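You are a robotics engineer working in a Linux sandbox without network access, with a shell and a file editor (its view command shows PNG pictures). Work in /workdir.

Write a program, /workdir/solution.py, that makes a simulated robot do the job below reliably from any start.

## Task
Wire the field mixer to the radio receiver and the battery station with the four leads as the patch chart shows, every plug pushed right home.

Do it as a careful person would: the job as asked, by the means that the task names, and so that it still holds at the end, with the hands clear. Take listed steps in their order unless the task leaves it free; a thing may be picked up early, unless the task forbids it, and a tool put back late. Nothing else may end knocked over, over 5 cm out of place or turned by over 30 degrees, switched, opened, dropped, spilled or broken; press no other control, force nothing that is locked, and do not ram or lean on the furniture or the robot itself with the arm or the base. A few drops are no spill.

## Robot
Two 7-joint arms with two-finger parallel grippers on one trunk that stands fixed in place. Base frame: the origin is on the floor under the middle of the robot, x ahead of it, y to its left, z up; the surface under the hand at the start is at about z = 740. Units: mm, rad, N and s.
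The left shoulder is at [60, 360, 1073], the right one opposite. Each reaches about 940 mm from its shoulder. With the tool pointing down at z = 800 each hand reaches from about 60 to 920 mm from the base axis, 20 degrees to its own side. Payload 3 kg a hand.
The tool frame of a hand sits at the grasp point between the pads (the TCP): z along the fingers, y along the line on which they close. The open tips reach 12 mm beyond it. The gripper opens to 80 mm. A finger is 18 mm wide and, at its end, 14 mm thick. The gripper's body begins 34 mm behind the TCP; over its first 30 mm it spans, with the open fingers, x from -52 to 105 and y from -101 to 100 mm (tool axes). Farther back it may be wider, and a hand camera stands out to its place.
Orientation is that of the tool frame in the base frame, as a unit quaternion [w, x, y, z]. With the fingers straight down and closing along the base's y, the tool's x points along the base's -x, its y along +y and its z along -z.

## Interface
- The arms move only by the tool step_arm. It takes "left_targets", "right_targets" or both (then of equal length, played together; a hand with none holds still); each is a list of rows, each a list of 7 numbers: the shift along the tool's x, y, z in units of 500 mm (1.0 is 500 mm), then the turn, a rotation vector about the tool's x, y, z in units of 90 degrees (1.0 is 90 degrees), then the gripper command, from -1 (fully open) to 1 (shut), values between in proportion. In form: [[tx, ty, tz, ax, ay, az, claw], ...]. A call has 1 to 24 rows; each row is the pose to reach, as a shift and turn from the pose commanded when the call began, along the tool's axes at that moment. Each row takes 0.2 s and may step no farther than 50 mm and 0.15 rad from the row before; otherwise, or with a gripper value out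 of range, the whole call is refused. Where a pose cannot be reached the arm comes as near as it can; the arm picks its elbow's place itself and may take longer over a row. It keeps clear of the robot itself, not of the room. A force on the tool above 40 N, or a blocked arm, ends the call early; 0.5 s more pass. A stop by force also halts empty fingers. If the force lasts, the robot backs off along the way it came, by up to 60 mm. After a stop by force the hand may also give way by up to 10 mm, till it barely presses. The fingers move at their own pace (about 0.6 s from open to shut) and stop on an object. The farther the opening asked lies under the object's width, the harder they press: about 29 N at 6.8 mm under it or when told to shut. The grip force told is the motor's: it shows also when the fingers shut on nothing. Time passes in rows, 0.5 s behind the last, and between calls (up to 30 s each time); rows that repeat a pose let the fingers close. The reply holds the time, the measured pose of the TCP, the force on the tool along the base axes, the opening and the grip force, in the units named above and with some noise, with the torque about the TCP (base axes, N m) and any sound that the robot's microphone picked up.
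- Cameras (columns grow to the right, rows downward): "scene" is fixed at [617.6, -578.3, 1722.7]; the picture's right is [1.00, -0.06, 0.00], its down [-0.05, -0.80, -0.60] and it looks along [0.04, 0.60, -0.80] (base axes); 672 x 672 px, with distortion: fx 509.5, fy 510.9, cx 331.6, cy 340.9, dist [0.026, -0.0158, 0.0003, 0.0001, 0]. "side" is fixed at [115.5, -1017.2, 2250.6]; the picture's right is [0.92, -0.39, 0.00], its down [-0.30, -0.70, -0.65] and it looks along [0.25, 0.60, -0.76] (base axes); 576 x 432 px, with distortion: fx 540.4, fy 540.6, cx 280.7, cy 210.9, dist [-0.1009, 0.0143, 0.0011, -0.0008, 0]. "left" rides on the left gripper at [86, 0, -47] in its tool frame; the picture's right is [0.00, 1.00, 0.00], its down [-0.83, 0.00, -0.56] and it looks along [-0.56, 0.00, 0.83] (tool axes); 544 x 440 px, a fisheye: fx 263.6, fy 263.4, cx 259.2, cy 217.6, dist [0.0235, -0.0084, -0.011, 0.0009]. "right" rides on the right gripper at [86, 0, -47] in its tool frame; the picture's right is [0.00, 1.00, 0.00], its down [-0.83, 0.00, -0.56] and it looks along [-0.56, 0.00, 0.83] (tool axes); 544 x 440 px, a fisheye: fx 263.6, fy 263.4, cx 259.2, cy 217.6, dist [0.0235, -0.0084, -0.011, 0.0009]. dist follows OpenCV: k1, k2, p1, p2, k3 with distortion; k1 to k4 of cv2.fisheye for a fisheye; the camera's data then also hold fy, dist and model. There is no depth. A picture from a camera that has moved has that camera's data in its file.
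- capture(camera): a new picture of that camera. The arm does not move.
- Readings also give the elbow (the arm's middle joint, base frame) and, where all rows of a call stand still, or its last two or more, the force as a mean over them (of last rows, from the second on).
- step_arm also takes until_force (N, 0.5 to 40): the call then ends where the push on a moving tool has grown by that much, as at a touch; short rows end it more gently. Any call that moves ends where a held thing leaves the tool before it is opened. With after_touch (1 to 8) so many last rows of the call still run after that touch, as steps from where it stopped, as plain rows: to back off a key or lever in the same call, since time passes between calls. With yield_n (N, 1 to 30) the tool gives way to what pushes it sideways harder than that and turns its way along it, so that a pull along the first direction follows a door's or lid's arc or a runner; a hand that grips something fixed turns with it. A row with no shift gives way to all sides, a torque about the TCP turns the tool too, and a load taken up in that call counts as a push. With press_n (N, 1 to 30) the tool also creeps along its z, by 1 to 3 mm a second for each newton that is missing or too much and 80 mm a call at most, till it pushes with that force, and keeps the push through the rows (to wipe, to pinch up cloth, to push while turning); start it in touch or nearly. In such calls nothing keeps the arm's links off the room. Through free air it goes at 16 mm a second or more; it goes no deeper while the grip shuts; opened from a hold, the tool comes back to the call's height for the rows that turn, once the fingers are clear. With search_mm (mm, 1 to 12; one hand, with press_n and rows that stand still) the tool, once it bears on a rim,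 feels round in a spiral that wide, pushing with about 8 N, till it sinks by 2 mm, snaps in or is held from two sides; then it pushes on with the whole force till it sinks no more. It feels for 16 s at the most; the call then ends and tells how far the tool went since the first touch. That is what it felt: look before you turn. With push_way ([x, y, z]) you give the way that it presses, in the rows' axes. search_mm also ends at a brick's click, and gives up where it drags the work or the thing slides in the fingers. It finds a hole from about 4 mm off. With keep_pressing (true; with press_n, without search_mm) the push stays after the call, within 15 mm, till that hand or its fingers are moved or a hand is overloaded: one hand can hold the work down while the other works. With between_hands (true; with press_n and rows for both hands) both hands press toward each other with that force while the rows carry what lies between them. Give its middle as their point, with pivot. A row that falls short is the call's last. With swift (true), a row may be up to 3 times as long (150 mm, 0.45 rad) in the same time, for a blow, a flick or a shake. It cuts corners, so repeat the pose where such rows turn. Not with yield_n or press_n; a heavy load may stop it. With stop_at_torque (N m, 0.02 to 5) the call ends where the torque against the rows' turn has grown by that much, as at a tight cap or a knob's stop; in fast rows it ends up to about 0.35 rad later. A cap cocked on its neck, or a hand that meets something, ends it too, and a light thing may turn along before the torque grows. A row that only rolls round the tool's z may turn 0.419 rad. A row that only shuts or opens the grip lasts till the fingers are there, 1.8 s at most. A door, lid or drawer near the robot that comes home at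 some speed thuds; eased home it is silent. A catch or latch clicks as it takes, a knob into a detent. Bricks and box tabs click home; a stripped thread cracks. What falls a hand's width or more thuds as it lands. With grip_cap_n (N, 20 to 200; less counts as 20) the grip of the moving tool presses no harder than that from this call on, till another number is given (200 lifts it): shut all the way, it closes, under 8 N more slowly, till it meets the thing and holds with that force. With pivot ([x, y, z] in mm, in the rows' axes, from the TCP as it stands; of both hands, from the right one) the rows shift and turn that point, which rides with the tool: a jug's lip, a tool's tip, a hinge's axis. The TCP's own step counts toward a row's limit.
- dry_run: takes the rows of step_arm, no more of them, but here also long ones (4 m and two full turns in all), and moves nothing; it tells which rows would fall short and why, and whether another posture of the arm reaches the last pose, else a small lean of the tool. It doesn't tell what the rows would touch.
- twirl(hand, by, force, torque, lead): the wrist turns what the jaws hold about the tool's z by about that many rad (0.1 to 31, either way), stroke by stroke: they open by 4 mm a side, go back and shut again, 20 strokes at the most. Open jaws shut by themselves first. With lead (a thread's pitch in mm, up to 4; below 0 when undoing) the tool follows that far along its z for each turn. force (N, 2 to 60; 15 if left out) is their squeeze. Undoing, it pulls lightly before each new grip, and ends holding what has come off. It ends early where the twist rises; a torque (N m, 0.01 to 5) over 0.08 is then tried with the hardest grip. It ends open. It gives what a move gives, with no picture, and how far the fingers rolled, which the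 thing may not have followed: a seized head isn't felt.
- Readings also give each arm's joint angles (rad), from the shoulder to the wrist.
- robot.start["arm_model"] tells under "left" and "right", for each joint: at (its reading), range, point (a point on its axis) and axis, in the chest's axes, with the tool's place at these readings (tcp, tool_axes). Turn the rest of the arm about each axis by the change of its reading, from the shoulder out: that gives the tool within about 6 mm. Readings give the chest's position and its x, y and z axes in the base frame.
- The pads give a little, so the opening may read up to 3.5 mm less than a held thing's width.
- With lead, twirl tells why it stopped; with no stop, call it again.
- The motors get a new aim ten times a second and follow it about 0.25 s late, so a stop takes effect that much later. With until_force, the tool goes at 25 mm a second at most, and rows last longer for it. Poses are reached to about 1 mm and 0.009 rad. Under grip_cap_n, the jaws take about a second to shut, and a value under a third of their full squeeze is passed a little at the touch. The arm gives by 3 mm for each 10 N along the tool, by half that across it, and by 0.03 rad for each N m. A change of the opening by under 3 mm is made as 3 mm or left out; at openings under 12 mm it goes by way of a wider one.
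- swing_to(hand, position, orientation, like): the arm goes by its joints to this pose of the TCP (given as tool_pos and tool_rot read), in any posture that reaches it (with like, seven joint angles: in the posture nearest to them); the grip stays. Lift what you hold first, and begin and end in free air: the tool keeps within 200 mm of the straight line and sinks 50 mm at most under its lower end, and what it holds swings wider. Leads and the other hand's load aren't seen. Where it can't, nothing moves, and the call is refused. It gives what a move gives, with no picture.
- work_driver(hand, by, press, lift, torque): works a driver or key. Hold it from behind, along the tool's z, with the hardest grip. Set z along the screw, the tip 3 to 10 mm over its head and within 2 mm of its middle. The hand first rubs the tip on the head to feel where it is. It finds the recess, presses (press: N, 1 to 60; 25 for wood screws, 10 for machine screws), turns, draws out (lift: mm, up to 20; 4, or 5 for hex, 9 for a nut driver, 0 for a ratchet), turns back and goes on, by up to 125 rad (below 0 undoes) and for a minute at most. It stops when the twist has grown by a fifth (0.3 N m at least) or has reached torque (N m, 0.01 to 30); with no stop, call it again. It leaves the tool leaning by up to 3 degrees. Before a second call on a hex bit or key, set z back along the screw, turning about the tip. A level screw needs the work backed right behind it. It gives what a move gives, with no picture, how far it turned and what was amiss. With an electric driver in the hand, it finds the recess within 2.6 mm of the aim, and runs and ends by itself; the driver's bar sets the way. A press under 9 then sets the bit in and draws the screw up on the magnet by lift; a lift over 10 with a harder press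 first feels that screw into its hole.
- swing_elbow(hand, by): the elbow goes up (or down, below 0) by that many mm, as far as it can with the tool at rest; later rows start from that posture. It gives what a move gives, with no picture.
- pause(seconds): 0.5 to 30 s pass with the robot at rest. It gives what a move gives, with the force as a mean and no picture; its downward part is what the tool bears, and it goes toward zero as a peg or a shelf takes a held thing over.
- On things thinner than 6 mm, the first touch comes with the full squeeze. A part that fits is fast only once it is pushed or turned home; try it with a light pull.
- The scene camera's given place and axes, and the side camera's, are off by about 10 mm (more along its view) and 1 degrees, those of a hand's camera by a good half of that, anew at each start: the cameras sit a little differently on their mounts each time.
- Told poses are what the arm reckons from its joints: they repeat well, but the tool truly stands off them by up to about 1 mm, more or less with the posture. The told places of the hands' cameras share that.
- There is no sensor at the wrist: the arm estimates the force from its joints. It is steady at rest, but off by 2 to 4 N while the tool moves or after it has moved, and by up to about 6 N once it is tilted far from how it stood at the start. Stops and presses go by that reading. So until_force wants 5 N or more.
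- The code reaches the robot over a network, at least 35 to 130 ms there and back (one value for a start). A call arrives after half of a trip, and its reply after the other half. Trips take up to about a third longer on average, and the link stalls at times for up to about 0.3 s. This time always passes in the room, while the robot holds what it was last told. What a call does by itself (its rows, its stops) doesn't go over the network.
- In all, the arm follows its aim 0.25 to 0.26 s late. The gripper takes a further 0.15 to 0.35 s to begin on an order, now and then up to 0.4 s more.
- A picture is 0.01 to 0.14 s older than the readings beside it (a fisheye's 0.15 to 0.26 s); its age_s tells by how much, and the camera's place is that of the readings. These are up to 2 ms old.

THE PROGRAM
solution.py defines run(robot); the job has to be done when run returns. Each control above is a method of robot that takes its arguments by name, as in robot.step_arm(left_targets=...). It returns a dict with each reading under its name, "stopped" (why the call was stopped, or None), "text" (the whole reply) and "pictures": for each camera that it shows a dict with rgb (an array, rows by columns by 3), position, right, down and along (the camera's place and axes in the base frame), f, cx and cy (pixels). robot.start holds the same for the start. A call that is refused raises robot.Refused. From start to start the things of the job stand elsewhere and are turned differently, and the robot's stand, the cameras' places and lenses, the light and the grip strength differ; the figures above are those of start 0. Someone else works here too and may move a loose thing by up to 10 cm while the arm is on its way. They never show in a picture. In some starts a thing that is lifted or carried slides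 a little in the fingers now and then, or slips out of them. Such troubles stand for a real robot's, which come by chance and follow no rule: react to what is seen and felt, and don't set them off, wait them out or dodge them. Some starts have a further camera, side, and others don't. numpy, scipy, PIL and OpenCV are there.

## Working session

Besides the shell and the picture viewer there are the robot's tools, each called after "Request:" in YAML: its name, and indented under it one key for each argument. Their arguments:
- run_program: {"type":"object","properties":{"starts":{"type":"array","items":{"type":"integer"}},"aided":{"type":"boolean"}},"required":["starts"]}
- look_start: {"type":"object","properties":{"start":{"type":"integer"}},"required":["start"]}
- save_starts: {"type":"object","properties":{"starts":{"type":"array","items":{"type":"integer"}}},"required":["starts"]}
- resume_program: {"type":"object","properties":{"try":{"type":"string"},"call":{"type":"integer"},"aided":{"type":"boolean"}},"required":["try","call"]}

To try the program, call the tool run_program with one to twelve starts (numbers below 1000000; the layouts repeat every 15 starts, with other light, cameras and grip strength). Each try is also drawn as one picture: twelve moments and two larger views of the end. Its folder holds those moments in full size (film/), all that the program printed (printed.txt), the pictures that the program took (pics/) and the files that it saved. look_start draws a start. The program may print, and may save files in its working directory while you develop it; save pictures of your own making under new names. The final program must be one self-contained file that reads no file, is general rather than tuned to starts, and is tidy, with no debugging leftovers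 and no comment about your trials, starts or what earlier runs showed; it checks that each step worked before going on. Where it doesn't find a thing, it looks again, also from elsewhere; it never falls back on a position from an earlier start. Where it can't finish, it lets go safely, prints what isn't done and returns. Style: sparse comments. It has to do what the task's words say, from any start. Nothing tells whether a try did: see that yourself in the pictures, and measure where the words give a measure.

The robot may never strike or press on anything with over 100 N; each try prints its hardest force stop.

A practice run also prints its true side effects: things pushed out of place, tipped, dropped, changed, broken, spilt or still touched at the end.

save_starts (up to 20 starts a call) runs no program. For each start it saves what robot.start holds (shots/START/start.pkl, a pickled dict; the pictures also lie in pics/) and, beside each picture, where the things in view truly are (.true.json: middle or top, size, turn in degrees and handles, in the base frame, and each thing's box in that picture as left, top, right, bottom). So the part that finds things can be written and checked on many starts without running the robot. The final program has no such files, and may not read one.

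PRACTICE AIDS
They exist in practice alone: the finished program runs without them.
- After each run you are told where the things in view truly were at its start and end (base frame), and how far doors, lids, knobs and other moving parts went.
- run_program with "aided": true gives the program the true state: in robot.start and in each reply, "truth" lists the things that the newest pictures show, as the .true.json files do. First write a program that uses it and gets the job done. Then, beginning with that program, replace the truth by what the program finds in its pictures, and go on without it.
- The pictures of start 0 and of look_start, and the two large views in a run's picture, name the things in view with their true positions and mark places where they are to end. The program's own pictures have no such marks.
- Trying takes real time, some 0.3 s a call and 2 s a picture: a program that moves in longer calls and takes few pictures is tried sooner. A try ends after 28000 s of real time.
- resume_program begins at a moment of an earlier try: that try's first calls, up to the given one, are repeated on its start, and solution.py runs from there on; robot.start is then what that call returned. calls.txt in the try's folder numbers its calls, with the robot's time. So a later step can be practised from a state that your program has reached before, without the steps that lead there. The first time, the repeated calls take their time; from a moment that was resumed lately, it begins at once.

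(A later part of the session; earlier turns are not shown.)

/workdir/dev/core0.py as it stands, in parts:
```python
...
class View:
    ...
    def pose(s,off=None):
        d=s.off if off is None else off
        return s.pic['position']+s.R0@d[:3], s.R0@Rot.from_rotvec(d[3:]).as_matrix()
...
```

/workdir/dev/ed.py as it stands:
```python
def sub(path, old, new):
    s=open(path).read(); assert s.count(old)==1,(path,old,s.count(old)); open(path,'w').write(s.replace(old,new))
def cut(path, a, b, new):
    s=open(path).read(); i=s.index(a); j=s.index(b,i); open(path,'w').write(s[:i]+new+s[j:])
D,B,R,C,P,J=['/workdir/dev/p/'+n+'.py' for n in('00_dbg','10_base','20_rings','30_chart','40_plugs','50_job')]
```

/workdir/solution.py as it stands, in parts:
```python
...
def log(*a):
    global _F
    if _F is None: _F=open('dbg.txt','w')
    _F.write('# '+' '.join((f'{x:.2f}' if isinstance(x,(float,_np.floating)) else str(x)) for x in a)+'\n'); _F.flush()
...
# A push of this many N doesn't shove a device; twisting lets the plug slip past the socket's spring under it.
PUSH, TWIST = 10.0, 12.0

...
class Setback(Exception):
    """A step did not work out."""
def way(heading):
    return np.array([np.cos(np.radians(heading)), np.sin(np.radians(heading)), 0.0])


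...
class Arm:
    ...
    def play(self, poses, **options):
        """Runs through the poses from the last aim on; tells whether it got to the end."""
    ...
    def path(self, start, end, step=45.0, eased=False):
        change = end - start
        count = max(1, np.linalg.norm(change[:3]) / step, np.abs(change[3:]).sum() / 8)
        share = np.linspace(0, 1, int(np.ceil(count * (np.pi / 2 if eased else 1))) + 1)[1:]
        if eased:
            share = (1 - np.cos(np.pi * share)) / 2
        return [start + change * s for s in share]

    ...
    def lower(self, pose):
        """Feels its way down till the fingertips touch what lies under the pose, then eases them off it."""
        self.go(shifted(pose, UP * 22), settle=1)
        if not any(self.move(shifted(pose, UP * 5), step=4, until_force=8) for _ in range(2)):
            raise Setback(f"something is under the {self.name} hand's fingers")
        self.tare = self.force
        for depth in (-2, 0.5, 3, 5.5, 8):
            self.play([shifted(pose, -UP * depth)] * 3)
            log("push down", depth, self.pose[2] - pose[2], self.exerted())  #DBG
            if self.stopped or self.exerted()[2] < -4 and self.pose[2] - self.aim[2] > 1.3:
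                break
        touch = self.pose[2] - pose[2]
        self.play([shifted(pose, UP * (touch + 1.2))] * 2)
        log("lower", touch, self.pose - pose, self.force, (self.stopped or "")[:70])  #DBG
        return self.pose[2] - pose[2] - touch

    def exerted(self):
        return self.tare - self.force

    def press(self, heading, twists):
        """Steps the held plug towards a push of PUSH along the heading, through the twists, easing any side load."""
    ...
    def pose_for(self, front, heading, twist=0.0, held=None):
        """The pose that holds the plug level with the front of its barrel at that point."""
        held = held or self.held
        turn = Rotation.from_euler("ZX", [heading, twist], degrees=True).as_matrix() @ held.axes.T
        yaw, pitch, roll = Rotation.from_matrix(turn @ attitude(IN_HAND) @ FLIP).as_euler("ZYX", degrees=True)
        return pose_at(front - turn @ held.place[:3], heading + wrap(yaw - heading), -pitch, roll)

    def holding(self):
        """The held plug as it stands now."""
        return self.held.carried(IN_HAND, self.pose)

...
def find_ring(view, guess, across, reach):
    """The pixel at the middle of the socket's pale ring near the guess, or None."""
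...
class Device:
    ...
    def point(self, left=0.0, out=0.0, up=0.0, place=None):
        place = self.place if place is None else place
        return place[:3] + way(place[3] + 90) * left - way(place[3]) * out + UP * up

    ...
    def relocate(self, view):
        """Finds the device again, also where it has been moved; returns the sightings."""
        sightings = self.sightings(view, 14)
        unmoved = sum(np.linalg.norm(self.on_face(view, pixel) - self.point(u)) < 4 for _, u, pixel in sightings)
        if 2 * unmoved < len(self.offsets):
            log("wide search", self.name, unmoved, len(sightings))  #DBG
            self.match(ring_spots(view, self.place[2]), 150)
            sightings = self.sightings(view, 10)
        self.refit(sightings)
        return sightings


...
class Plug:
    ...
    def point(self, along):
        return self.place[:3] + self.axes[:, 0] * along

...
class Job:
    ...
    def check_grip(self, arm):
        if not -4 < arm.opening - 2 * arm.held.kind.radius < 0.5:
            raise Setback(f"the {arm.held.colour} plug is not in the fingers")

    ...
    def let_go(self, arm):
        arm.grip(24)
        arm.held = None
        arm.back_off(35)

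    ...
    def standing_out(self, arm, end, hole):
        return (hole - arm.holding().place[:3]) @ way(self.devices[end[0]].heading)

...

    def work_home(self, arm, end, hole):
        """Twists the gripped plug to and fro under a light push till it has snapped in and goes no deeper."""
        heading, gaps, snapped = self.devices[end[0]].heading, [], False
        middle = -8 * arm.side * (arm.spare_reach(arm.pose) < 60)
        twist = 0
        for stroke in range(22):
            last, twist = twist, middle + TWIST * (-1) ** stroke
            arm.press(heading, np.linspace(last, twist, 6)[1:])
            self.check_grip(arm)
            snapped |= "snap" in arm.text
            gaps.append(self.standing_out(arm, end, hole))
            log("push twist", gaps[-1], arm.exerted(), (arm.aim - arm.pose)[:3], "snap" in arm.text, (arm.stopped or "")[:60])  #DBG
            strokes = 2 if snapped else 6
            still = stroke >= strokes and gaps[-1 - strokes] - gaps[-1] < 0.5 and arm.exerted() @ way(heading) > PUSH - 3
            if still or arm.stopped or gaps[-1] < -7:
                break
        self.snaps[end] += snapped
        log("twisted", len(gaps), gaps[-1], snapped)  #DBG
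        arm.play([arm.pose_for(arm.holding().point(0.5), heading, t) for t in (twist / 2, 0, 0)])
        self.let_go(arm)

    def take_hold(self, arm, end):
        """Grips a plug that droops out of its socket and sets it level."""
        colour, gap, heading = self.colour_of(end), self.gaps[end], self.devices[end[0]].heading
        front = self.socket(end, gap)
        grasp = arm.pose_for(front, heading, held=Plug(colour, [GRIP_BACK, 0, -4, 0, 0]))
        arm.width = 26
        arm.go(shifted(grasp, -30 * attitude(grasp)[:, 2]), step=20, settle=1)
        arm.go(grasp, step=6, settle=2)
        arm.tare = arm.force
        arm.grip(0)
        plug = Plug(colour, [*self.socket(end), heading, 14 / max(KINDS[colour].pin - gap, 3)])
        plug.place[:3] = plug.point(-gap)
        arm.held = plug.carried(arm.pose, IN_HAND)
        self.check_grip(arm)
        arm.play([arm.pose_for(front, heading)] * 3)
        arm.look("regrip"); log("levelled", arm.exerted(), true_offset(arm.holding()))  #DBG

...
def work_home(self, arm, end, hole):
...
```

```bash
cd /workdir/dev; mkdir -p old/p_ctx6; cp p/*.py old/p_ctx6/; cat > e.py <<'EOF'
from ed import *
sub(B,'PUSH, TWIST = 10.0, 12.0','PUSH, TWIST = 10.5, 5.0')
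cut(J,'    def work_home(self','    def take_hold(self','''    def work_home(self, arm, end, hole):
        """Wiggles the gripped plug under a light push till it has snapped in or goes no deeper."""
        heading, gaps, snapped = self.devices[end[0]].heading, [], False
        for _ in range(16):
            arm.press(heading, [TWIST, 0, -TWIST, 0] * 3)
            self.check_grip(arm)
            gaps.append(self.standing_out(arm, end, hole))
            log("push twist", gaps[-1], arm.exerted(), (arm.aim - arm.pose)[:3], "snap" in arm.text, (arm.stopped or "")[:60])  #DBG
            still = snapped or len(gaps) > 4 and gaps[-5] - gaps[-1] < 0.6
            snapped |= "snap" in arm.text
            if still and arm.exerted() @ way(heading) > PUSH - 3 or arm.stopped or gaps[-1] < -6:
                break
        self.snaps[end] += snapped
        log("twisted", len(gaps), gaps[-1], snapped)  #DBG
        eased = arm.pose_for(arm.holding().point(0.5), heading)
        arm.play(arm.path(arm.aim, eased) + [eased])
        self.let_go(arm)

''')
sub(B,'''        self.tare = self.force
        for depth''','''        if np.linalg.norm(self.pose[:2] - pose[:2]) > 4:
            raise Setback(f"the {self.name} hand fell short")
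        self.tare = self.force
        for depth''')
sub(R,'''        if 2 * unmoved < len(self.offsets):
            log("wide search", self.name, unmoved, len(sightings))  #DBG
''','''        beyond = 2 * self.offsets[0] - self.offsets[1]
        stray = any(find_ring(view, self.point(u), way(self.heading + 90), 6) is not None for u in (beyond, -beyond))
        if stray or 2 * unmoved < len(self.offsets):
            log("wide search", self.name, unmoved, len(sightings), stray)  #DBG
''')
EOF
python e.py && python build.py debug && grep -c "" ../solution.py
```

```text
1132
```

Request:
run_program:
  starts: [48,35,40,42,46,47,49,51,52,53,56,58]
  aided: true

```text
start 48: the program ran to its end; ended at 834 s after 477 calls; force stops 0; side effects: none; picture: runs/034_start48/film.png
truly, at the start (base frame, mm): red lead middle [637.0, 915.0, 743.0]; red plug middle [624.0, 783.0, 747.0], turned 2.0 degrees; red plug middle [666.0, 786.0, 747.0], turned 2.0 degrees; blue lead middle [489.0, 828.0, 743.0]; blue plug middle [428.0, 710.0, 747.0], turned -20.0 degrees; blue plug middle [468.0, 697.0, 747.0], turned -20.0 degrees; yellow lead middle [786.0, -275.0, 745.0]; yellow plug middle [836.0, -161.0, 746.0], turned 146.0 degrees; yellow plug middle [870.0, -185.0, 746.0], turned 147.0 degrees; white lead middle [776.0, -301.0, 744.0]; white plug middle [690.0, -211.0, 746.0], turned -147.0 degrees; white plug middle [728.0, -189.0, 746.0], turned -55.0 degrees; radio receiver middle [762.0, 538.0, 826.0], turned -91.0 degrees
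truly, at the end (base frame, mm): red lead middle [594.0, 480.0, 783.0]; red plug middle [713.0, 579.0, 791.0], turned 94.0 degrees; red plug middle [709.0, 384.0, 791.0], turned 89.0 degrees; blue lead middle [598.0, 405.0, 772.0]; blue plug middle [712.0, 509.0, 791.0], turned 95.0 degrees; blue plug middle [707.0, 304.0, 791.0], turned 89.0 degrees; yellow lead middle [592.0, 148.0, 775.0]; yellow plug middle [696.0, 70.0, 791.0], turned 87.0 degrees; yellow plug middle [698.0, 224.0, 791.0], turned 89.0 degrees; white lead middle [593.0, 96.0, 777.0]; white plug middle [692.0, 0.0, 791.0], turned 82.0 degrees; white plug middle [695.0, 184.0, 791.0], turned 90.0 degrees; radio receiver middle [766.0, 538.0, 826.0], turned -91.0 degrees

start 35: the program ran to its end; ended at 736 s after 418 calls; force stops 0; side effects: none; picture: runs/034_start35/film.png
truly, at the start (base frame, mm): red lead middle [628.0, 865.0, 743.0]; red plug middle [624.0, 732.0, 747.0], turned 6.0 degrees; red plug middle [665.0, 738.0, 747.0], turned 6.0 degrees; blue lead middle [360.0, 817.0, 743.0]; blue plug middle [412.0, 694.0, 747.0], turned 31.0 degrees; blue plug middle [447.0, 717.0, 747.0], turned 31.0 degrees; yellow lead middle [804.0, -308.0, 744.0]; yellow plug middle [820.0, -188.0, 746.0], turned 163.0 degrees; yellow plug middle [862.0, -193.0, 746.0], turned 162.0 degrees; white lead middle [748.0, -323.0, 743.0]; white plug middle [730.0, -197.0, 746.0], turned 2.0 degrees; white plug middle [772.0, -206.0, 746.0], turned -1.0 degrees; battery station middle [726.0, 13.0, 797.0], turned -93.0 degrees; field mixer middle [741.0, 262.0, 793.0], turned -93.0 degrees; work board middle [656.0, 267.0, 745.0], turned -93.0 degrees
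truly, at the end (base frame, mm): red lead middle [492.0, 529.0, 756.0]; red plug middle [710.0, 562.0, 791.0], turned 87.0 degrees; red plug middle [267.0, 507.0, 747.0], turned -83.0 degrees; blue lead middle [584.0, 393.0, 773.0]; blue plug middle [705.0, 492.0, 791.0], turned 93.0 degrees; blue plug middle [690.0, 285.0, 791.0], turned 86.0 degrees; yellow lead middle [569.0, 134.0, 775.0]; yellow plug middle [669.0, 51.0, 791.0], turned 82.0 degrees; yellow plug middle [678.0, 206.0, 791.0], turned 87.0 degrees; white lead middle [562.0, 83.0, 776.0]; white plug middle [663.0, -19.0, 791.0], turned 68.0 degrees; white plug middle [673.0, 166.0, 790.0], turned 89.0 degrees; camera middle [-30.0, 770.0, 924.0], turned 10.0 degrees
Setback: the left hand fell short.
Setback: the left hand fell short.
Setback: the left hand fell short.
Setback: the left hand fell short.
Setback: the left hand fell short.
debug cap

start 40: the program ran to its end; ended at 925 s after 550 calls; force stops 0; side effects: none; picture: runs/034_start40/film.png
truly, at the start (base frame, mm): red lead middle [646.0, 878.0, 743.0]; red plug middle [675.0, 749.0, 747.0], turned 20.0 degrees; red plug middle [714.0, 765.0, 747.0], turned 21.0 degrees; blue lead middle [576.0, 767.0, 743.0]; blue plug middle [489.0, 666.0, 747.0], turned -33.0 degrees; blue plug middle [525.0, 644.0, 747.0], turned -33.0 degrees; yellow lead middle [872.0, -298.0, 743.0]; yellow plug middle [799.0, -197.0, 746.0], turned -152.0 degrees; yellow plug middle [837.0, -179.0, 746.0], turned -152.0 degrees; white lead middle [746.0, -304.0, 743.0]; white plug middle [708.0, -188.0, 746.0], turned -171.0 degrees; white plug middle [750.0, -182.0, 746.0], turned -171.0 degrees; radio receiver middle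 [811.0, 526.0, 826.0], turned -91.0 degrees; work board middle [723.0, 272.0, 745.0], turned -91.0 degrees; field mixer middle [808.0, 271.0, 793.0], turned -91.0 degrees; battery station middle [805.0, 21.0, 797.0], turned -91.0 degrees
truly, at the end (base frame, mm): red lead middle [643.0, 469.0, 780.0]; red plug middle [762.0, 568.0, 791.0], turned 90.0 degrees; red plug middle [758.0, 372.0, 791.0], turned 89.0 degrees; blue lead middle [646.0, 392.0, 770.0]; blue plug middle [760.0, 498.0, 791.0], turned 95.0 degrees; blue plug middle [757.0, 292.0, 791.0], turned 89.0 degrees; yellow lead middle [647.0, 126.0, 781.0]; yellow plug middle [748.0, 58.0, 791.0], turned 89.0 degrees; yellow plug middle [748.0, 211.0, 791.0], turned 90.0 degrees; white lead middle [655.0, 90.0, 769.0]; white plug middle [744.0, -12.0, 791.0], turned 45.0 degrees; white plug middle [746.0, 171.0, 791.0], turned 89.0 degrees
Setback: the yellow plug has slid in the fingers.
Setback: the yellow plug has slid in the fingers.

start 42: the program ran to its end; ended at 910 s after 485 calls; force stops 0; side effects: none; picture: runs/034_start42/film.png
truly, at the start (base frame, mm): red lead middle [686.0, 911.0, 743.0]; red plug middle [712.0, 781.0, 747.0], turned 18.0 degrees; red plug middle [751.0, 795.0, 747.0], turned 19.0 degrees; blue lead middle [520.0, 888.0, 743.0]; blue plug middle [506.0, 756.0, 747.0], turned 2.0 degrees; blue plug middle [548.0, 758.0, 747.0], turned 2.0 degrees; yellow lead middle [710.0, -303.0, 744.0]; yellow plug middle [763.0, -177.0, 746.0], turned 150.0 degrees; yellow plug middle [804.0, -233.0, 746.0], turned 172.0 degrees; white lead middle [696.0, -296.0, 745.0]; white plug middle [665.0, -178.0, 746.0], turned -173.0 degrees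; white plug middle [702.0, -174.0, 746.0], turned -134.0 degrees; battery station middle [726.0, 39.0, 797.0], turned -91.0 degrees; field mixer middle [731.0, 289.0, 793.0], turned -91.0 degrees; work board middle [646.0, 291.0, 745.0], turned -91.0 degrees
truly, at the end (base frame, mm): red lead middle [568.0, 487.0, 781.0]; red plug middle [688.0, 586.0, 791.0], turned 91.0 degrees; red plug middle [682.0, 390.0, 791.0], turned 89.0 degrees; blue lead middle [572.0, 412.0, 770.0]; blue plug middle [686.0, 516.0, 791.0], turned 98.0 degrees; blue plug middle [681.0, 310.0, 791.0], turned 89.0 degrees; yellow lead middle [555.0, 151.0, 771.0]; yellow plug middle [669.0, 76.0, 791.0], turned 96.0 degrees; yellow plug middle [673.0, 230.0, 791.0], turned 90.0 degrees; white lead middle [568.0, 123.0, 780.0]; white plug middle [665.0, 7.0, 791.0], turned 27.0 degrees; white plug middle [670.0, 190.0, 791.0], turned 89.0 degrees; radio receiver middle [741.0, 544.0, 826.0], turned -91.0 degrees

start 46: the program ran to its end; ended at 853 s after 486 calls; force stops 0; side effects: none; picture: runs/034_start46/film.png
truly, at the start (base frame, mm): red lead middle [669.0, 849.0, 743.0]; red plug middle [667.0, 717.0, 747.0], turned 4.0 degrees; red plug middle [708.0, 722.0, 747.0], turned 8.0 degrees; blue lead middle [572.0, 807.0, 743.0]; blue plug middle [581.0, 667.0, 747.0], turned 4.0 degrees; blue plug middle [628.0, 695.0, 747.0], turned 7.0 degrees; yellow lead middle [882.0, -381.0, 743.0]; yellow plug middle [896.0, -257.0, 746.0], turned 165.0 degrees; yellow plug middle [936.0, -268.0, 746.0], turned 165.0 degrees; white lead middle [790.0, -412.0, 743.0]; white plug middle [724.0, -308.0, 746.0], turned -157.0 degrees; white plug middle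 [763.0, -292.0, 746.0], turned -157.0 degrees; battery station middle [776.0, -46.0, 797.0], turned -93.0 degrees; work board middle [703.0, 208.0, 745.0], turned -93.0 degrees
truly, at the end (base frame, mm): red lead middle [558.0, 431.0, 756.0]; red plug middle [757.0, 503.0, 791.0], turned 170.0 degrees; red plug middle [346.0, 366.0, 747.0], turned 98.0 degrees; blue lead middle [630.0, 333.0, 772.0]; blue plug middle [751.0, 434.0, 791.0], turned 89.0 degrees; blue plug middle [738.0, 226.0, 791.0], turned 87.0 degrees; yellow lead middle [617.0, 75.0, 776.0]; yellow plug middle [719.0, -7.0, 791.0], turned 84.0 degrees; yellow plug middle [727.0, 146.0, 791.0], turned 87.0 degrees; white lead middle [618.0, 23.0, 777.0]; white plug middle [713.0, -77.0, 791.0], turned 66.0 degrees; white plug middle [722.0, 106.0, 791.0], turned 88.0 degrees; work board middle [706.0, 208.0, 745.0], turned -93.0 degrees
Setback: the left hand fell short.
Setback: the left hand fell short.
Setback: the left hand fell short.
Setback: the left hand fell short.
Setback: the left hand fell short.
debug cap

start 47: the program ran to its end; ended at 920 s after 496 calls; force stops 1, the hardest at 40 N; side effects: none; picture: runs/034_start47/film.png
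truly, at the start (base frame, mm): red lead middle [636.0, 837.0, 743.0]; red plug middle [700.0, 721.0, 747.0], turned 37.0 degrees; red plug middle [733.0, 747.0, 747.0], turned 37.0 degrees; blue lead middle [530.0, 876.0, 743.0]; blue plug middle [524.0, 743.0, 747.0], turned 5.0 degrees; blue plug middle [566.0, 748.0, 747.0], turned 5.0 degrees; yellow lead middle [859.0, -322.0, 743.0]; yellow plug middle [851.0, -197.0, 746.0], turned 175.0 degrees; yellow plug middle [893.0, -201.0, 746.0], turned 175.0 degrees; white lead middle [722.0, -329.0, 743.0]; white plug middle [689.0, -211.0, 746.0], turned -173.0 degrees; white plug middle [731.0, -207.0, 746.0], turned -173.0 degrees; battery station middle [745.0, 12.0, 797.0], turned -90.0 degrees; work board middle [660.0, 262.0, 745.0], turned -90.0 degrees; field mixer middle [745.0, 262.0, 793.0], turned -90.0 degrees
truly, at the end (base frame, mm): red lead middle [482.0, 515.0, 756.0]; red plug middle [700.0, 554.0, 791.0], turned -74.0 degrees; red plug middle [257.0, 500.0, 747.0], turned -85.0 degrees; blue lead middle [584.0, 380.0, 774.0]; blue plug middle [701.0, 484.0, 791.0], turned 99.0 degrees; blue plug middle [695.0, 281.0, 791.0], turned 90.0 degrees; yellow lead middle [582.0, 124.0, 776.0]; yellow plug middle [686.0, 47.0, 791.0], turned 86.0 degrees; yellow plug middle [687.0, 201.0, 791.0], turned 90.0 degrees; white lead middle [578.0, 73.0, 775.0]; white plug middle [684.0, -23.0, 791.0], turned 77.0 degrees; white plug middle [685.0, 161.0, 791.0], turned 92.0 degrees; camera middle [-30.0, 770.0, 924.0], turned 10.0 degrees
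Setback: the left hand fell short.
Setback: the left hand fell short.
Setback: the left hand fell short.
Setback: the left hand fell short.
Setback: the left hand fell short.
debug cap

start 49: the program ran to its end; ended at 857 s after 473 calls; force stops 0; side effects: none; picture: runs/034_start49/film.png
truly, at the start (base frame, mm): red lead middle [701.0, 829.0, 743.0]; red plug middle [688.0, 697.0, 747.0], turned 2.0 degrees; red plug middle [730.0, 700.0, 747.0], turned 2.0 degrees; blue lead middle [448.0, 704.0, 743.0]; blue plug middle [436.0, 571.0, 747.0], turned 2.0 degrees; blue plug middle [478.0, 574.0, 747.0], turned 2.0 degrees; yellow lead middle [772.0, -414.0, 743.0]; yellow plug middle [751.0, -291.0, 746.0], turned -179.0 degrees; yellow plug middle [793.0, -291.0, 746.0], turned -179.0 degrees; white lead middle [668.0, -407.0, 743.0]; white plug middle [642.0, -287.0, 746.0], turned -177.0 degrees; white plug middle [684.0, -285.0, 746.0], turned -177.0 degrees; battery station middle [771.0, -45.0, 797.0], turned -89.0 degrees; work board middle [682.0, 203.0, 745.0], turned -89.0 degrees; field mixer middle [767.0, 205.0, 793.0], turned -89.0 degrees
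truly, at the end (base frame, mm): red lead middle [513.0, 422.0, 756.0]; red plug middle [713.0, 500.0, 791.0], turned 84.0 degrees; red plug middle [305.0, 344.0, 747.0], turned -67.0 degrees; blue lead middle [601.0, 322.0, 773.0]; blue plug middle [713.0, 430.0, 791.0], turned 99.0 degrees; blue plug middle [715.0, 224.0, 791.0], turned 91.0 degrees; yellow lead middle [605.0, 65.0, 777.0]; yellow plug middle [713.0, -11.0, 791.0], turned 89.0 degrees; yellow plug middle [709.0, 144.0, 791.0], turned 91.0 degrees; white lead middle [602.0, 15.0, 774.0]; white plug middle [712.0, -81.0, 791.0], turned 80.0 degrees; white plug middle [708.0, 103.0, 791.0], turned 94.0 degrees
Setback: the left hand fell short.
Setback: the left hand fell short.
Setback: the left hand fell short.
Setback: the left hand fell short.
Setback: the left hand fell short.
debug cap

start 51: the program ran to its end; ended at 958 s after 538 calls; force stops 0; side effects: none; picture: runs/034_start51/film.png
truly, at the start (base frame, mm): red lead middle [683.0, 864.0, 743.0]; red plug middle [692.0, 737.0, 747.0], turned 11.0 degrees; red plug middle [733.0, 736.0, 747.0], turned 17.0 degrees; blue lead middle [619.0, 870.0, 743.0]; blue plug middle [602.0, 738.0, 747.0], turned 0.0 degrees; blue plug middle [644.0, 740.0, 747.0], turned 2.0 degrees; yellow lead middle [823.0, -394.0, 743.0]; yellow plug middle [864.0, -276.0, 746.0], turned 153.0 degrees; yellow plug middle [901.0, -296.0, 746.0], turned 153.0 degrees; white lead middle [660.0, -417.0, 743.0]; white plug middle [658.0, -294.0, 746.0], turned 172.0 degrees; white plug middle [699.0, -301.0, 746.0], turned 172.0 degrees; camera middle [-30.0, 720.0, 924.0], turned 10.0 degrees; battery station middle [730.0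, -24.0, 797.0], turned -89.0 degrees; work board middle [642.0, 225.0, 745.0], turned -89.0 degrees; field mixer middle [727.0, 226.0, 793.0], turned -89.0 degrees
truly, at the end (base frame, mm): red lead middle [560.0, 418.0, 777.0]; red plug middle [678.0, 516.0, 791.0], turned 96.0 degrees; red plug middle [677.0, 326.0, 791.0], turned 90.0 degrees; blue lead middle [574.0, 338.0, 774.0]; blue plug middle [682.0, 446.0, 791.0], turned 100.0 degrees; blue plug middle [677.0, 246.0, 791.0], turned 90.0 degrees; yellow lead middle [560.0, 91.0, 778.0]; yellow plug middle [672.0, 11.0, 791.0], turned 89.0 degrees; yellow plug middle [670.0, 166.0, 791.0], turned 91.0 degrees; white lead middle [570.0, 55.0, 780.0]; white plug middle [670.0, -59.0, 791.0], turned -81.0 degrees; white plug middle [668.0, 126.0, 791.0], turned 90.0 degrees; radio receiver middle [734.0, 480.0, 826.0], turned -87.0 degrees

start 52: the program ran to its end; ended at 961 s after 533 calls; force stops 0; side effects: none; picture: runs/034_start52/film.png
truly, at the start (base frame, mm): red lead middle [640.0, 894.0, 743.0]; red plug middle [693.0, 773.0, 747.0], turned 31.0 degrees; red plug middle [729.0, 795.0, 747.0], turned 31.0 degrees; blue lead middle [487.0, 882.0, 743.0]; blue plug middle [488.0, 749.0, 747.0], turned 8.0 degrees; blue plug middle [530.0, 756.0, 747.0], turned 8.0 degrees; yellow lead middle [863.0, -340.0, 743.0]; yellow plug middle [816.0, -225.0, 746.0], turned -166.0 degrees; yellow plug middle [857.0, -216.0, 746.0], turned -166.0 degrees; white lead middle [719.0, -339.0, 743.0]; white plug middle [672.0, -225.0, 746.0], turned -167.0 degrees; white plug middle [713.0, -216.0, 746.0], turned -167.0 degrees; battery station middle [768.0, -5.0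, 797.0], turned -89.0 degrees; radio receiver middle [758.0, 500.0, 826.0], turned -89.0 degrees; work board middle [678.0, 243.0, 745.0], turned -89.0 degrees
truly, at the end (base frame, mm): red lead middle [594.0, 438.0, 780.0]; red plug middle [709.0, 540.0, 791.0], turned 95.0 degrees; red plug middle [712.0, 344.0, 791.0], turned 91.0 degrees; blue lead middle [598.0, 362.0, 770.0]; blue plug middle [710.0, 470.0, 791.0], turned 94.0 degrees; blue plug middle [713.0, 264.0, 791.0], turned 90.0 degrees; yellow lead middle [611.0, 116.0, 772.0]; yellow plug middle [710.0, 28.0, 791.0], turned 51.0 degrees; yellow plug middle [706.0, 184.0, 791.0], turned -90.0 degrees; white lead middle [602.0, 53.0, 775.0]; white plug middle [709.0, -42.0, 791.0], turned 84.0 degrees; white plug middle [705.0, 144.0, 791.0], turned 93.0 degrees; radio receiver middle [764.0, 501.0, 826.0], turned -90.0 degrees
truly, parts that move: lens case lid turns from 0 (shut) to 100 (open) degrees: 100 at the start, 100 to 100 on the way, 100 at the end

start 53: the program ran to its end; ended at 813 s after 484 calls; force stops 0; side effects: none; picture: runs/034_start53/film.png
truly, at the start (base frame, mm): red lead middle [725.0, 810.0, 743.0]; red plug middle [749.0, 680.0, 747.0], turned 18.0 degrees; red plug middle [788.0, 694.0, 747.0], turned 18.0 degrees; blue lead middle [543.0, 807.0, 743.0]; blue plug middle [492.0, 685.0, 747.0], turned -15.0 degrees; blue plug middle [532.0, 675.0, 747.0], turned -15.0 degrees; yellow lead middle [823.0, -402.0, 743.0]; yellow plug middle [804.0, -279.0, 746.0], turned -180.0 degrees; yellow plug middle [846.0, -280.0, 746.0], turned -180.0 degrees; white lead middle [676.0, -396.0, 743.0]; white plug middle [710.0, -278.0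, 746.0], turned 155.0 degrees; white plug middle [747.0, -296.0, 746.0], turned 155.0 degrees; battery station middle [795.0, -55.0, 797.0], turned -92.0 degrees; field mixer middle [803.0, 195.0, 793.0], turned -92.0 degrees; work board middle [718.0, 197.0, 745.0], turned -92.0 degrees; radio receiver middle [811.0, 450.0, 826.0], turned -92.0 degrees
truly, at the end (base frame, mm): red lead middle [642.0, 397.0, 777.0]; red plug middle [762.0, 492.0, 791.0], turned 110.0 degrees; red plug middle [755.0, 296.0, 791.0], turned 88.0 degrees; blue lead middle [644.0, 319.0, 769.0]; blue plug middle [759.0, 422.0, 791.0], turned 93.0 degrees; blue plug middle [752.0, 216.0, 791.0], turned 88.0 degrees; yellow lead middle [634.0, 62.0, 775.0]; yellow plug middle [737.0, -18.0, 791.0], turned 86.0 degrees; yellow plug middle [742.0, 136.0, 791.0], turned 88.0 degrees; white lead middle [635.0, 10.0, 777.0]; white plug middle [732.0, -88.0, 791.0], turned 81.0 degrees; white plug middle [738.0, 96.0, 791.0], turned 89.0 degrees

start 56: the program ran to its end; ended at 878 s after 492 calls; force stops 0; side effects: none; picture: runs/034_start56/film.png
truly, at the start (base frame, mm): red lead middle [694.0, 873.0, 743.0]; red plug middle [701.0, 740.0, 747.0], turned 11.0 degrees; red plug middle [742.0, 749.0, 747.0], turned 11.0 degrees; blue lead middle [423.0, 761.0, 743.0]; blue plug middle [416.0, 628.0, 747.0], turned 4.0 degrees; blue plug middle [457.0, 632.0, 747.0], turned 4.0 degrees; yellow lead middle [813.0, -392.0, 743.0]; yellow plug middle [785.0, -270.0, 746.0], turned -175.0 degrees; yellow plug middle [826.0, -268.0, 746.0], turned -175.0 degrees; white lead middle [725.0, -397.0, 743.0]; white plug middle [652.0, -299.0, 746.0],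 turned -153.0 degrees; white plug middle [690.0, -280.0, 746.0], turned -153.0 degrees; battery station middle [747.0, -23.0, 797.0], turned -90.0 degrees; work board middle [661.0, 227.0, 745.0], turned -90.0 degrees; radio receiver middle [746.0, 482.0, 826.0], turned -90.0 degrees; field mixer middle [746.0, 227.0, 793.0], turned -90.0 degrees
truly, at the end (base frame, mm): red lead middle [579.0, 421.0, 781.0]; red plug middle [696.0, 522.0, 791.0], turned 91.0 degrees; red plug middle [695.0, 324.0, 791.0], turned 91.0 degrees; blue lead middle [586.0, 344.0, 771.0]; blue plug middle [696.0, 452.0, 791.0], turned 97.0 degrees; blue plug middle [697.0, 244.0, 791.0], turned 91.0 degrees; yellow lead middle [587.0, 112.0, 782.0]; yellow plug middle [688.0, 11.0, 791.0], turned -86.0 degrees; yellow plug middle [691.0, 164.0, 791.0], turned 91.0 degrees; white lead middle [587.0, 35.0, 777.0]; white plug middle [687.0, -59.0, 791.0], turned 78.0 degrees; white plug middle [689.0, 124.0, 791.0], turned 92.0 degrees; radio receiver middle [750.0, 482.0, 826.0], turned -90.0 degrees

start 58: the program ran to its end; ended at 767 s after 442 calls; force stops 0; side effects: none; picture: runs/034_start58/film.png
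truly, at the start (base frame, mm): red lead middle [697.0, 894.0, 743.0]; red plug middle [705.0, 761.0, 747.0], turned 11.0 degrees; red plug middle [746.0, 770.0, 747.0], turned 11.0 degrees; blue lead middle [505.0, 904.0, 743.0]; blue plug middle [548.0, 778.0, 747.0], turned 26.0 degrees; blue plug middle [585.0, 798.0, 747.0], turned 27.0 degrees; yellow lead middle [798.0, -332.0, 743.0]; yellow plug middle [782.0, -208.0, 746.0], turned 179.0 degrees; yellow plug middle [824.0, -210.0, 746.0], turned 179.0 degrees; white lead middle [702.0, -361.0, 743.0]; white plug middle [686.0, -239.0, 746.0], turned 178.0 degrees; white plug middle [728.0, -241.0, 746.0], turned 178.0 degrees; battery station middle [770.0, 26.0, 797.0], turned -88.0 degrees; camera middle [-30.0, 770.0, 924.0], turned 10.0 degrees; field mixer middle [760.0, 276.0, 793.0], turned -88.0 degrees; work board middle [675.0, 273.0, 745.0], turned -88.0 degrees
truly, at the end (base frame, mm): red lead middle [454.0, 384.0, 744.0]; red plug middle [446.0, 548.0, 747.0], turned 159.0 degrees; red plug middle [312.0, 300.0, 747.0], turned -66.0 degrees; blue lead middle [593.0, 387.0, 774.0]; blue plug middle [707.0, 495.0, 791.0], turned 102.0 degrees; blue plug middle [708.0, 294.0, 791.0], turned 93.0 degrees; yellow lead middle [602.0, 132.0, 776.0]; yellow plug middle [710.0, 60.0, 791.0], turned 90.0 degrees; yellow plug middle [703.0, 214.0, 791.0], turned 93.0 degrees; white lead middle [600.0, 81.0, 776.0]; white plug middle [710.0, -10.0, 791.0], turned 82.0 degrees; white plug middle [703.0, 174.0, 791.0], turned 94.0 degrees; work board middle [677.0, 273.0, 745.0], turned -88.0 degrees
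Setback: the receiver's socket A is not in sight.
Setback: the left hand fell short.
Setback: the left hand fell short.
Setback: the left hand fell short.
Setback: the left hand fell short.
debug cap
```

```bash
cd /workdir; for s in 35 46 47 49 58; do echo "== $s"; grep -n -m1 -B14 "SETBACK the left hand fell" runs/034_start$s/dbg.txt | grep -v "# pic" | cut -c1-230; done
```

```text
== 35
616-t 669.4 l [691.9  563.3  833.2   -2.52   8.03  -0.05] e[ 0.61  0.36 -0.17] F[ 1.4 -0.7 -1.3] op 23.6 q[-22, 36, 4, 107, 2, 30, -23] 
617-# ===== advance ['red', ('receiver', 'A')] call 385
618-t 671.8 l [677.7  560.5  866.    -3.06  17.96   0.25] e[ 0.96 -0.31 -0.25] F[0.2 0.5 0.4] op 26.6 q[-27, 29, 9, 118, 7, 17, -29] 
620-# gap red -0.20 share 1.00 true [0.3]
621-# dev [712.9  527.03 791.34  -4.01] 2 [[713.9, 521.3, -4.0]]
622-# ===== advance ['red', ('mixer', 'IN 1')] call 387
623-t 673.4 l [677.3  560.5  959.3   -2.92  17.94   0.11] e[-0.4  0.  -0.7] F[ 0.5 -1.5 -3.4] op 0.0 q[-28, 18, 9, 117, 7, 28, -28] 
624-t 675.5 l [ 433.6   375.3  1000.     -0.22   -4.93    0.11] e[ 0.38 -0.29 -0.1 ] F[ 1.1 -1.  -0.3] op 0.0 q[-2, -22, 0, 152, 0, 55, -2] 
625-t 676.5 l [ 433.7   375.3  1000.      0.23   -5.04    0.01] e[ 0.48 -0.29 -0.1 ] F[ 1.7 -0.8 -0.8] op 0.0 q[-2, -22, 0, 152, 0, 55, -2] 
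627-# plugs red [(array([ 262.,  506.,  747., -172.]), 1.04)]
628-t 682.5 l [ 260.5   502.6   960.   -166.22    0.34   -0.04] e[ 0.54 -0.61  0.  ] F[-0.3 -0.6  0.5] op 0.0 q[14, -80, -59, 174, -58, 84, -158] 
629-t 684.6 l [ 260.8   502.6   955.1  -166.11   -0.13   -0.1 ] e[  0.84  -0.61 139.86] F[ 0.1 -0.6  0.6] op 28.1 q[15, -83, -62, 174, -62, 86, -156] ["left hand out of reach, approached as far as the arm can: row 1 (row 1: the ar
630:# SETBACK the left hand fell short
== 46
725-t 785.9 l [739.2  505.4  829.9   -3.56   7.11   0.11] e[ 0.03  0.2  -0.33] F[ 1.7  0.6 -0.7] op 23.6 q[-20, 41, 9, 98, -6, 34, -13] 
726-# ===== advance ['red', ('receiver', 'A')] call 449
727-t 787.4 l [725.   505.2  865.6   -3.64  18.3    0.24] e[-0.49 -0.15  0.24] F[0.  0.1 0.2] op 26.5 q[-25, 33, 12, 111, -3, 19, -16] 
729-# gap red 0.35 share 1.00 true [-0.0]
730-# dev [759.4  468.9  790.25  -4.2 ] 2 [[761.0, 463.1, -5.0]]
731-# ===== advance ['red', ('mixer', 'IN 1')] call 451
732-t 788.9 l [725.1  505.   959.2   -3.64  18.18   0.23] e[ 0.1 -0.2 -0.8] F[ 0.2 -0.5 -0.1] op 0.0 q[-26, 23, 14, 111, -1, 29, -17] 
733-t 790.7 l [478.5  313.   999.7    0.    -4.81   0.11] e[-0.3   0.18  0.12] F[0.8 0.9 1.2] op 0.0 q[6, -14, 1, 144, 1, 54, 6] 
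734-t 791.6 l [478.8  312.5  999.6   -0.11  -5.04   0.11] e[-0.   -0.32  0.02] F[0.8 1.2 1.7] op 0.0 q[6, -14, 1, 144, 1, 55, 6] 
736-# plugs red [(array([ 342.,  365.,  747., -162.]), 1.03)]
737-t 797.1 l [ 338.6   364.3   959.6  -161.94   -0.24   -0.08] e[-0.12  0.26 -0.4 ] F[ 2.4 -0.2  0.8] op 0.0 q[11, -43, -15, 174, -13, 49, -153] 
738-t 798.6 l [ 339.    363.6   875.2  -161.94   -0.24   -0.08] e[ 0.28 -0.44 60.48] F[0.5 0.5 2.4] op 28.1 q[45, -37, -64, 173, -58, 40, -125] ["left hand out of reach, approached as far as the arm can: row 3 (row 3: the arm woul
739:# SETBACK the left hand fell short
== 47
755-t 861.7 l [680.6  552.1  829.7    1.6    6.43   0.14] e[ 0.18 -0.   -0.27] F[1.6 0.9 1.6] op 24.4 q[-24, 35, 7, 109, -4, 30, -14] 
756-# ===== advance ['red', ('receiver', 'A')] call 463
757-t 863.3 l [668.4  550.9  866.     1.93  17.95   0.28] e[-0.02 -0.33  0.35] F[ 0.6 -0.4  2.1] op 24.4 q[-29, 27, 11, 121, 0, 15, -18] 
759-# gap red -0.24 share 1.00 true [-0.2]
760-# dev [705.5  518.42 790.76   1.14] 2 [[707.8, 514.2, 1.0]]
761-# ===== advance ['red', ('mixer', 'IN 1')] call 465
762-t 864.8 l [667.6  552.2  959.9    2.13  18.19  -0.22] e[-0.8  1.3 -0.1] F[-1.1  0.9  0.2] op 0.0 q[-31, 17, 14, 120, 3, 26, -20] 
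763-t 866.7 l [430.5  353.3  999.4   -0.23  -4.59  -0.01] e[-0.5   0.22 -0.01] F[1.3 0.  0.8] op 0.0 q[1, -23, 0, 153, 0, 55, 1] 
764-t 867.8 l [431.4  352.5  999.6    0.35  -5.39   0.13] e[ 0.4  -0.58  0.19] F[ 0.6 -0.5  0.9] op 0.0 q[1, -23, 1, 152, 0, 56, 1] 
766-# plugs red [(array([ 252.,  502.,  746., -176.]), 1.03)]
767-# swing refused it found no way there; nothing moved
768-t 874.0 l [ 265.5   485.9   963.4  -151.76   -0.44    0.11] e[ 16.22 -11.59   3.4 ] F[ 0.6 -0.1  0.5] op 28.0 q[21, -90, -62, 174, -62, 92, -136] ["left hand out of reach, approached as far as the arm can: row 21 (row 21: the 
769:# SETBACK the left hand fell short
== 49
708-# ===== advance ['red', ('receiver', 'A')] call 435
709-t 785.1 l [682.1  499.4  865.2    0.5   17.95   0.5 ] e[ 0.11 -0.05 -0.33] F[-0.5 -0.1 -1.1] op 26.6 q[-21, 27, 8, 121, 0, 14, -14] 
711-# gap red -0.27 share 0.97 true [-0.1]
712-# dev [718.03 465.09 790.45   0.22] 2 [[719.8, 460.0, 0.0]]
713-# ===== advance ['red', ('mixer', 'IN 1')] call 437
714-t 786.6 l [681.6  499.8  959.7    0.7   18.06   0.01] e[-0.5  0.4 -0.3] F[-0.7  1.2 -3.2] op 0.0 q[-23, 16, 10, 121, 3, 25, -15] 
715-t 788.4 l [450.3  294.9  999.5    0.24  -4.59   0.35] e[-0.14  0.42 -0.13] F[ 1.5  1.1 -0.2] op 0.0 q[9, -18, 1, 149, 1, 54, 9] 
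716-t 789.4 l [450.7  294.2  999.7   -0.37  -5.27  -0.59] e[ 0.26 -0.28  0.07] F[0.6 0.8 0.2] op 0.0 q[9, -18, 0, 148, 2, 55, 8] 
718-# plugs red [(array([ 299.,  341.,  747., -156.]), 1.02)]
719-# swing refused it found no way there; nothing moved
720-t 796.5 l [ 296.2   340.5   959.8  -155.99   -0.27   -0.18] e[-0.32  0.26 -0.2 ] F[1.5 1.5 0.5] op 28.1 q[-50, -95, 64, 174, 65, 97, -200] 
721-t 797.5 l [ 297.9   339.8   949.5  -155.99    0.26   -0.41] e[  1.38  -0.44 134.74] F[-0.1  2.2  0.9] op 28.1 q[-51, -99, 68, 174, 69, 101, -202] ['left hand out of reach, approached as far as the arm can: row 1 (row 1: joint 
722:# SETBACK the left hand fell short
== 58
660-t 718.9 l [443.1  521.1  847.6   41.94   8.11  -0.29] e[-1.02 -0.01 -0.72] F[ 0.7 -1.1  0.6] op 12.6 q[-14, 4, -10, 158, -9, 10, 27] 
661-t 720.9 l [444.7  521.8  759.4   42.42   7.81   0.17] e[0.58 0.69 0.08] F[-2.  -0.2  2.2] op 12.6 q[-14, 23, -9, 154, -6, -4, 27] 
662-t 722.1 l [444.7  521.7  759.5   42.42   7.81   0.17] e[0.58 0.59 0.18] F[-2.  -0.2  2.2] op 23.7 q[-14, 23, -9, 154, -6, -4, 27] 
663-t 723.2 l [440.6  518.1  793.3   42.42   7.81   0.17] e[-0.66 -0.31 -0.87] F[-0.4 -0.8 -0.9] op 23.7 q[-12, 16, -11, 157, -7, 1, 27] 
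664-t 724.0 l [440.7  518.1  793.2   42.42   7.81   0.17] e[-0.56 -0.31 -0.97] F[-0.4 -1.  -0.6] op 23.7 q[-12, 16, -11, 156, -7, 1, 27] 
665-t 725.6 l [440.5  517.8  863.5   42.41   7.86   0.27] e[-0.2 -0.3  0.3] F[-1.9  0.3  1.6] op 23.7 q[-8, 1, -15, 159, -11, 14, 30] 
666-# ===== advance ['red', ('receiver', 'A')] call 416
667-t 726.8 l [440.4  518.1  960.1   42.41   8.     0.34] e[-0.1  0.3  0.1] F[-0.7  0.3  0.9] op 0.0 q[-9, -17, -14, 157, -13, 33, 30] 
668-t 728.7 l [ 443.8   521.   1000.2    -0.11   -5.16    0.11] e[-0.32 -0.11  0.01] F[-2.  -1.2 -0.2] op 0.0 q[-23, -15, 1, 145, -2, 54, -21] 
669-t 729.7 l [ 443.9   521.1  1000.2    -0.01   -4.93   -0.34] e[-0.22 -0.01  0.01] F[-0.8 -0.5  0.4] op 0.0 q[-23, -15, 0, 145, -2, 54, -21] 
671-# plugs red [(array([448., 553., 747.,  70.]), 1.02), (array([ 307.,  296.,  747., -152.]), 0.99)]
672-t 734.2 l [ 304.    294.6   960.   -151.98   -0.11    0.03] e[-0.35  0.03  0.  ] F[ 0.9 -0.5  1.3] op 0.0 q[59, -71, -54, 174, -53, 74, -98] 
673-t 735.5 l [ 303.5   294.3   946.1  -151.87   -0.11    0.03] e[ -0.85  -0.27 130.78] F[ 0.3 -0.1  1.2] op 27.9 q[64, -76, -62, 174, -61, 79, -93] ["left hand out of reach, approached as far as the arm can: row 1 (row 1: the arm
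674:# SETBACK the left hand fell short
```

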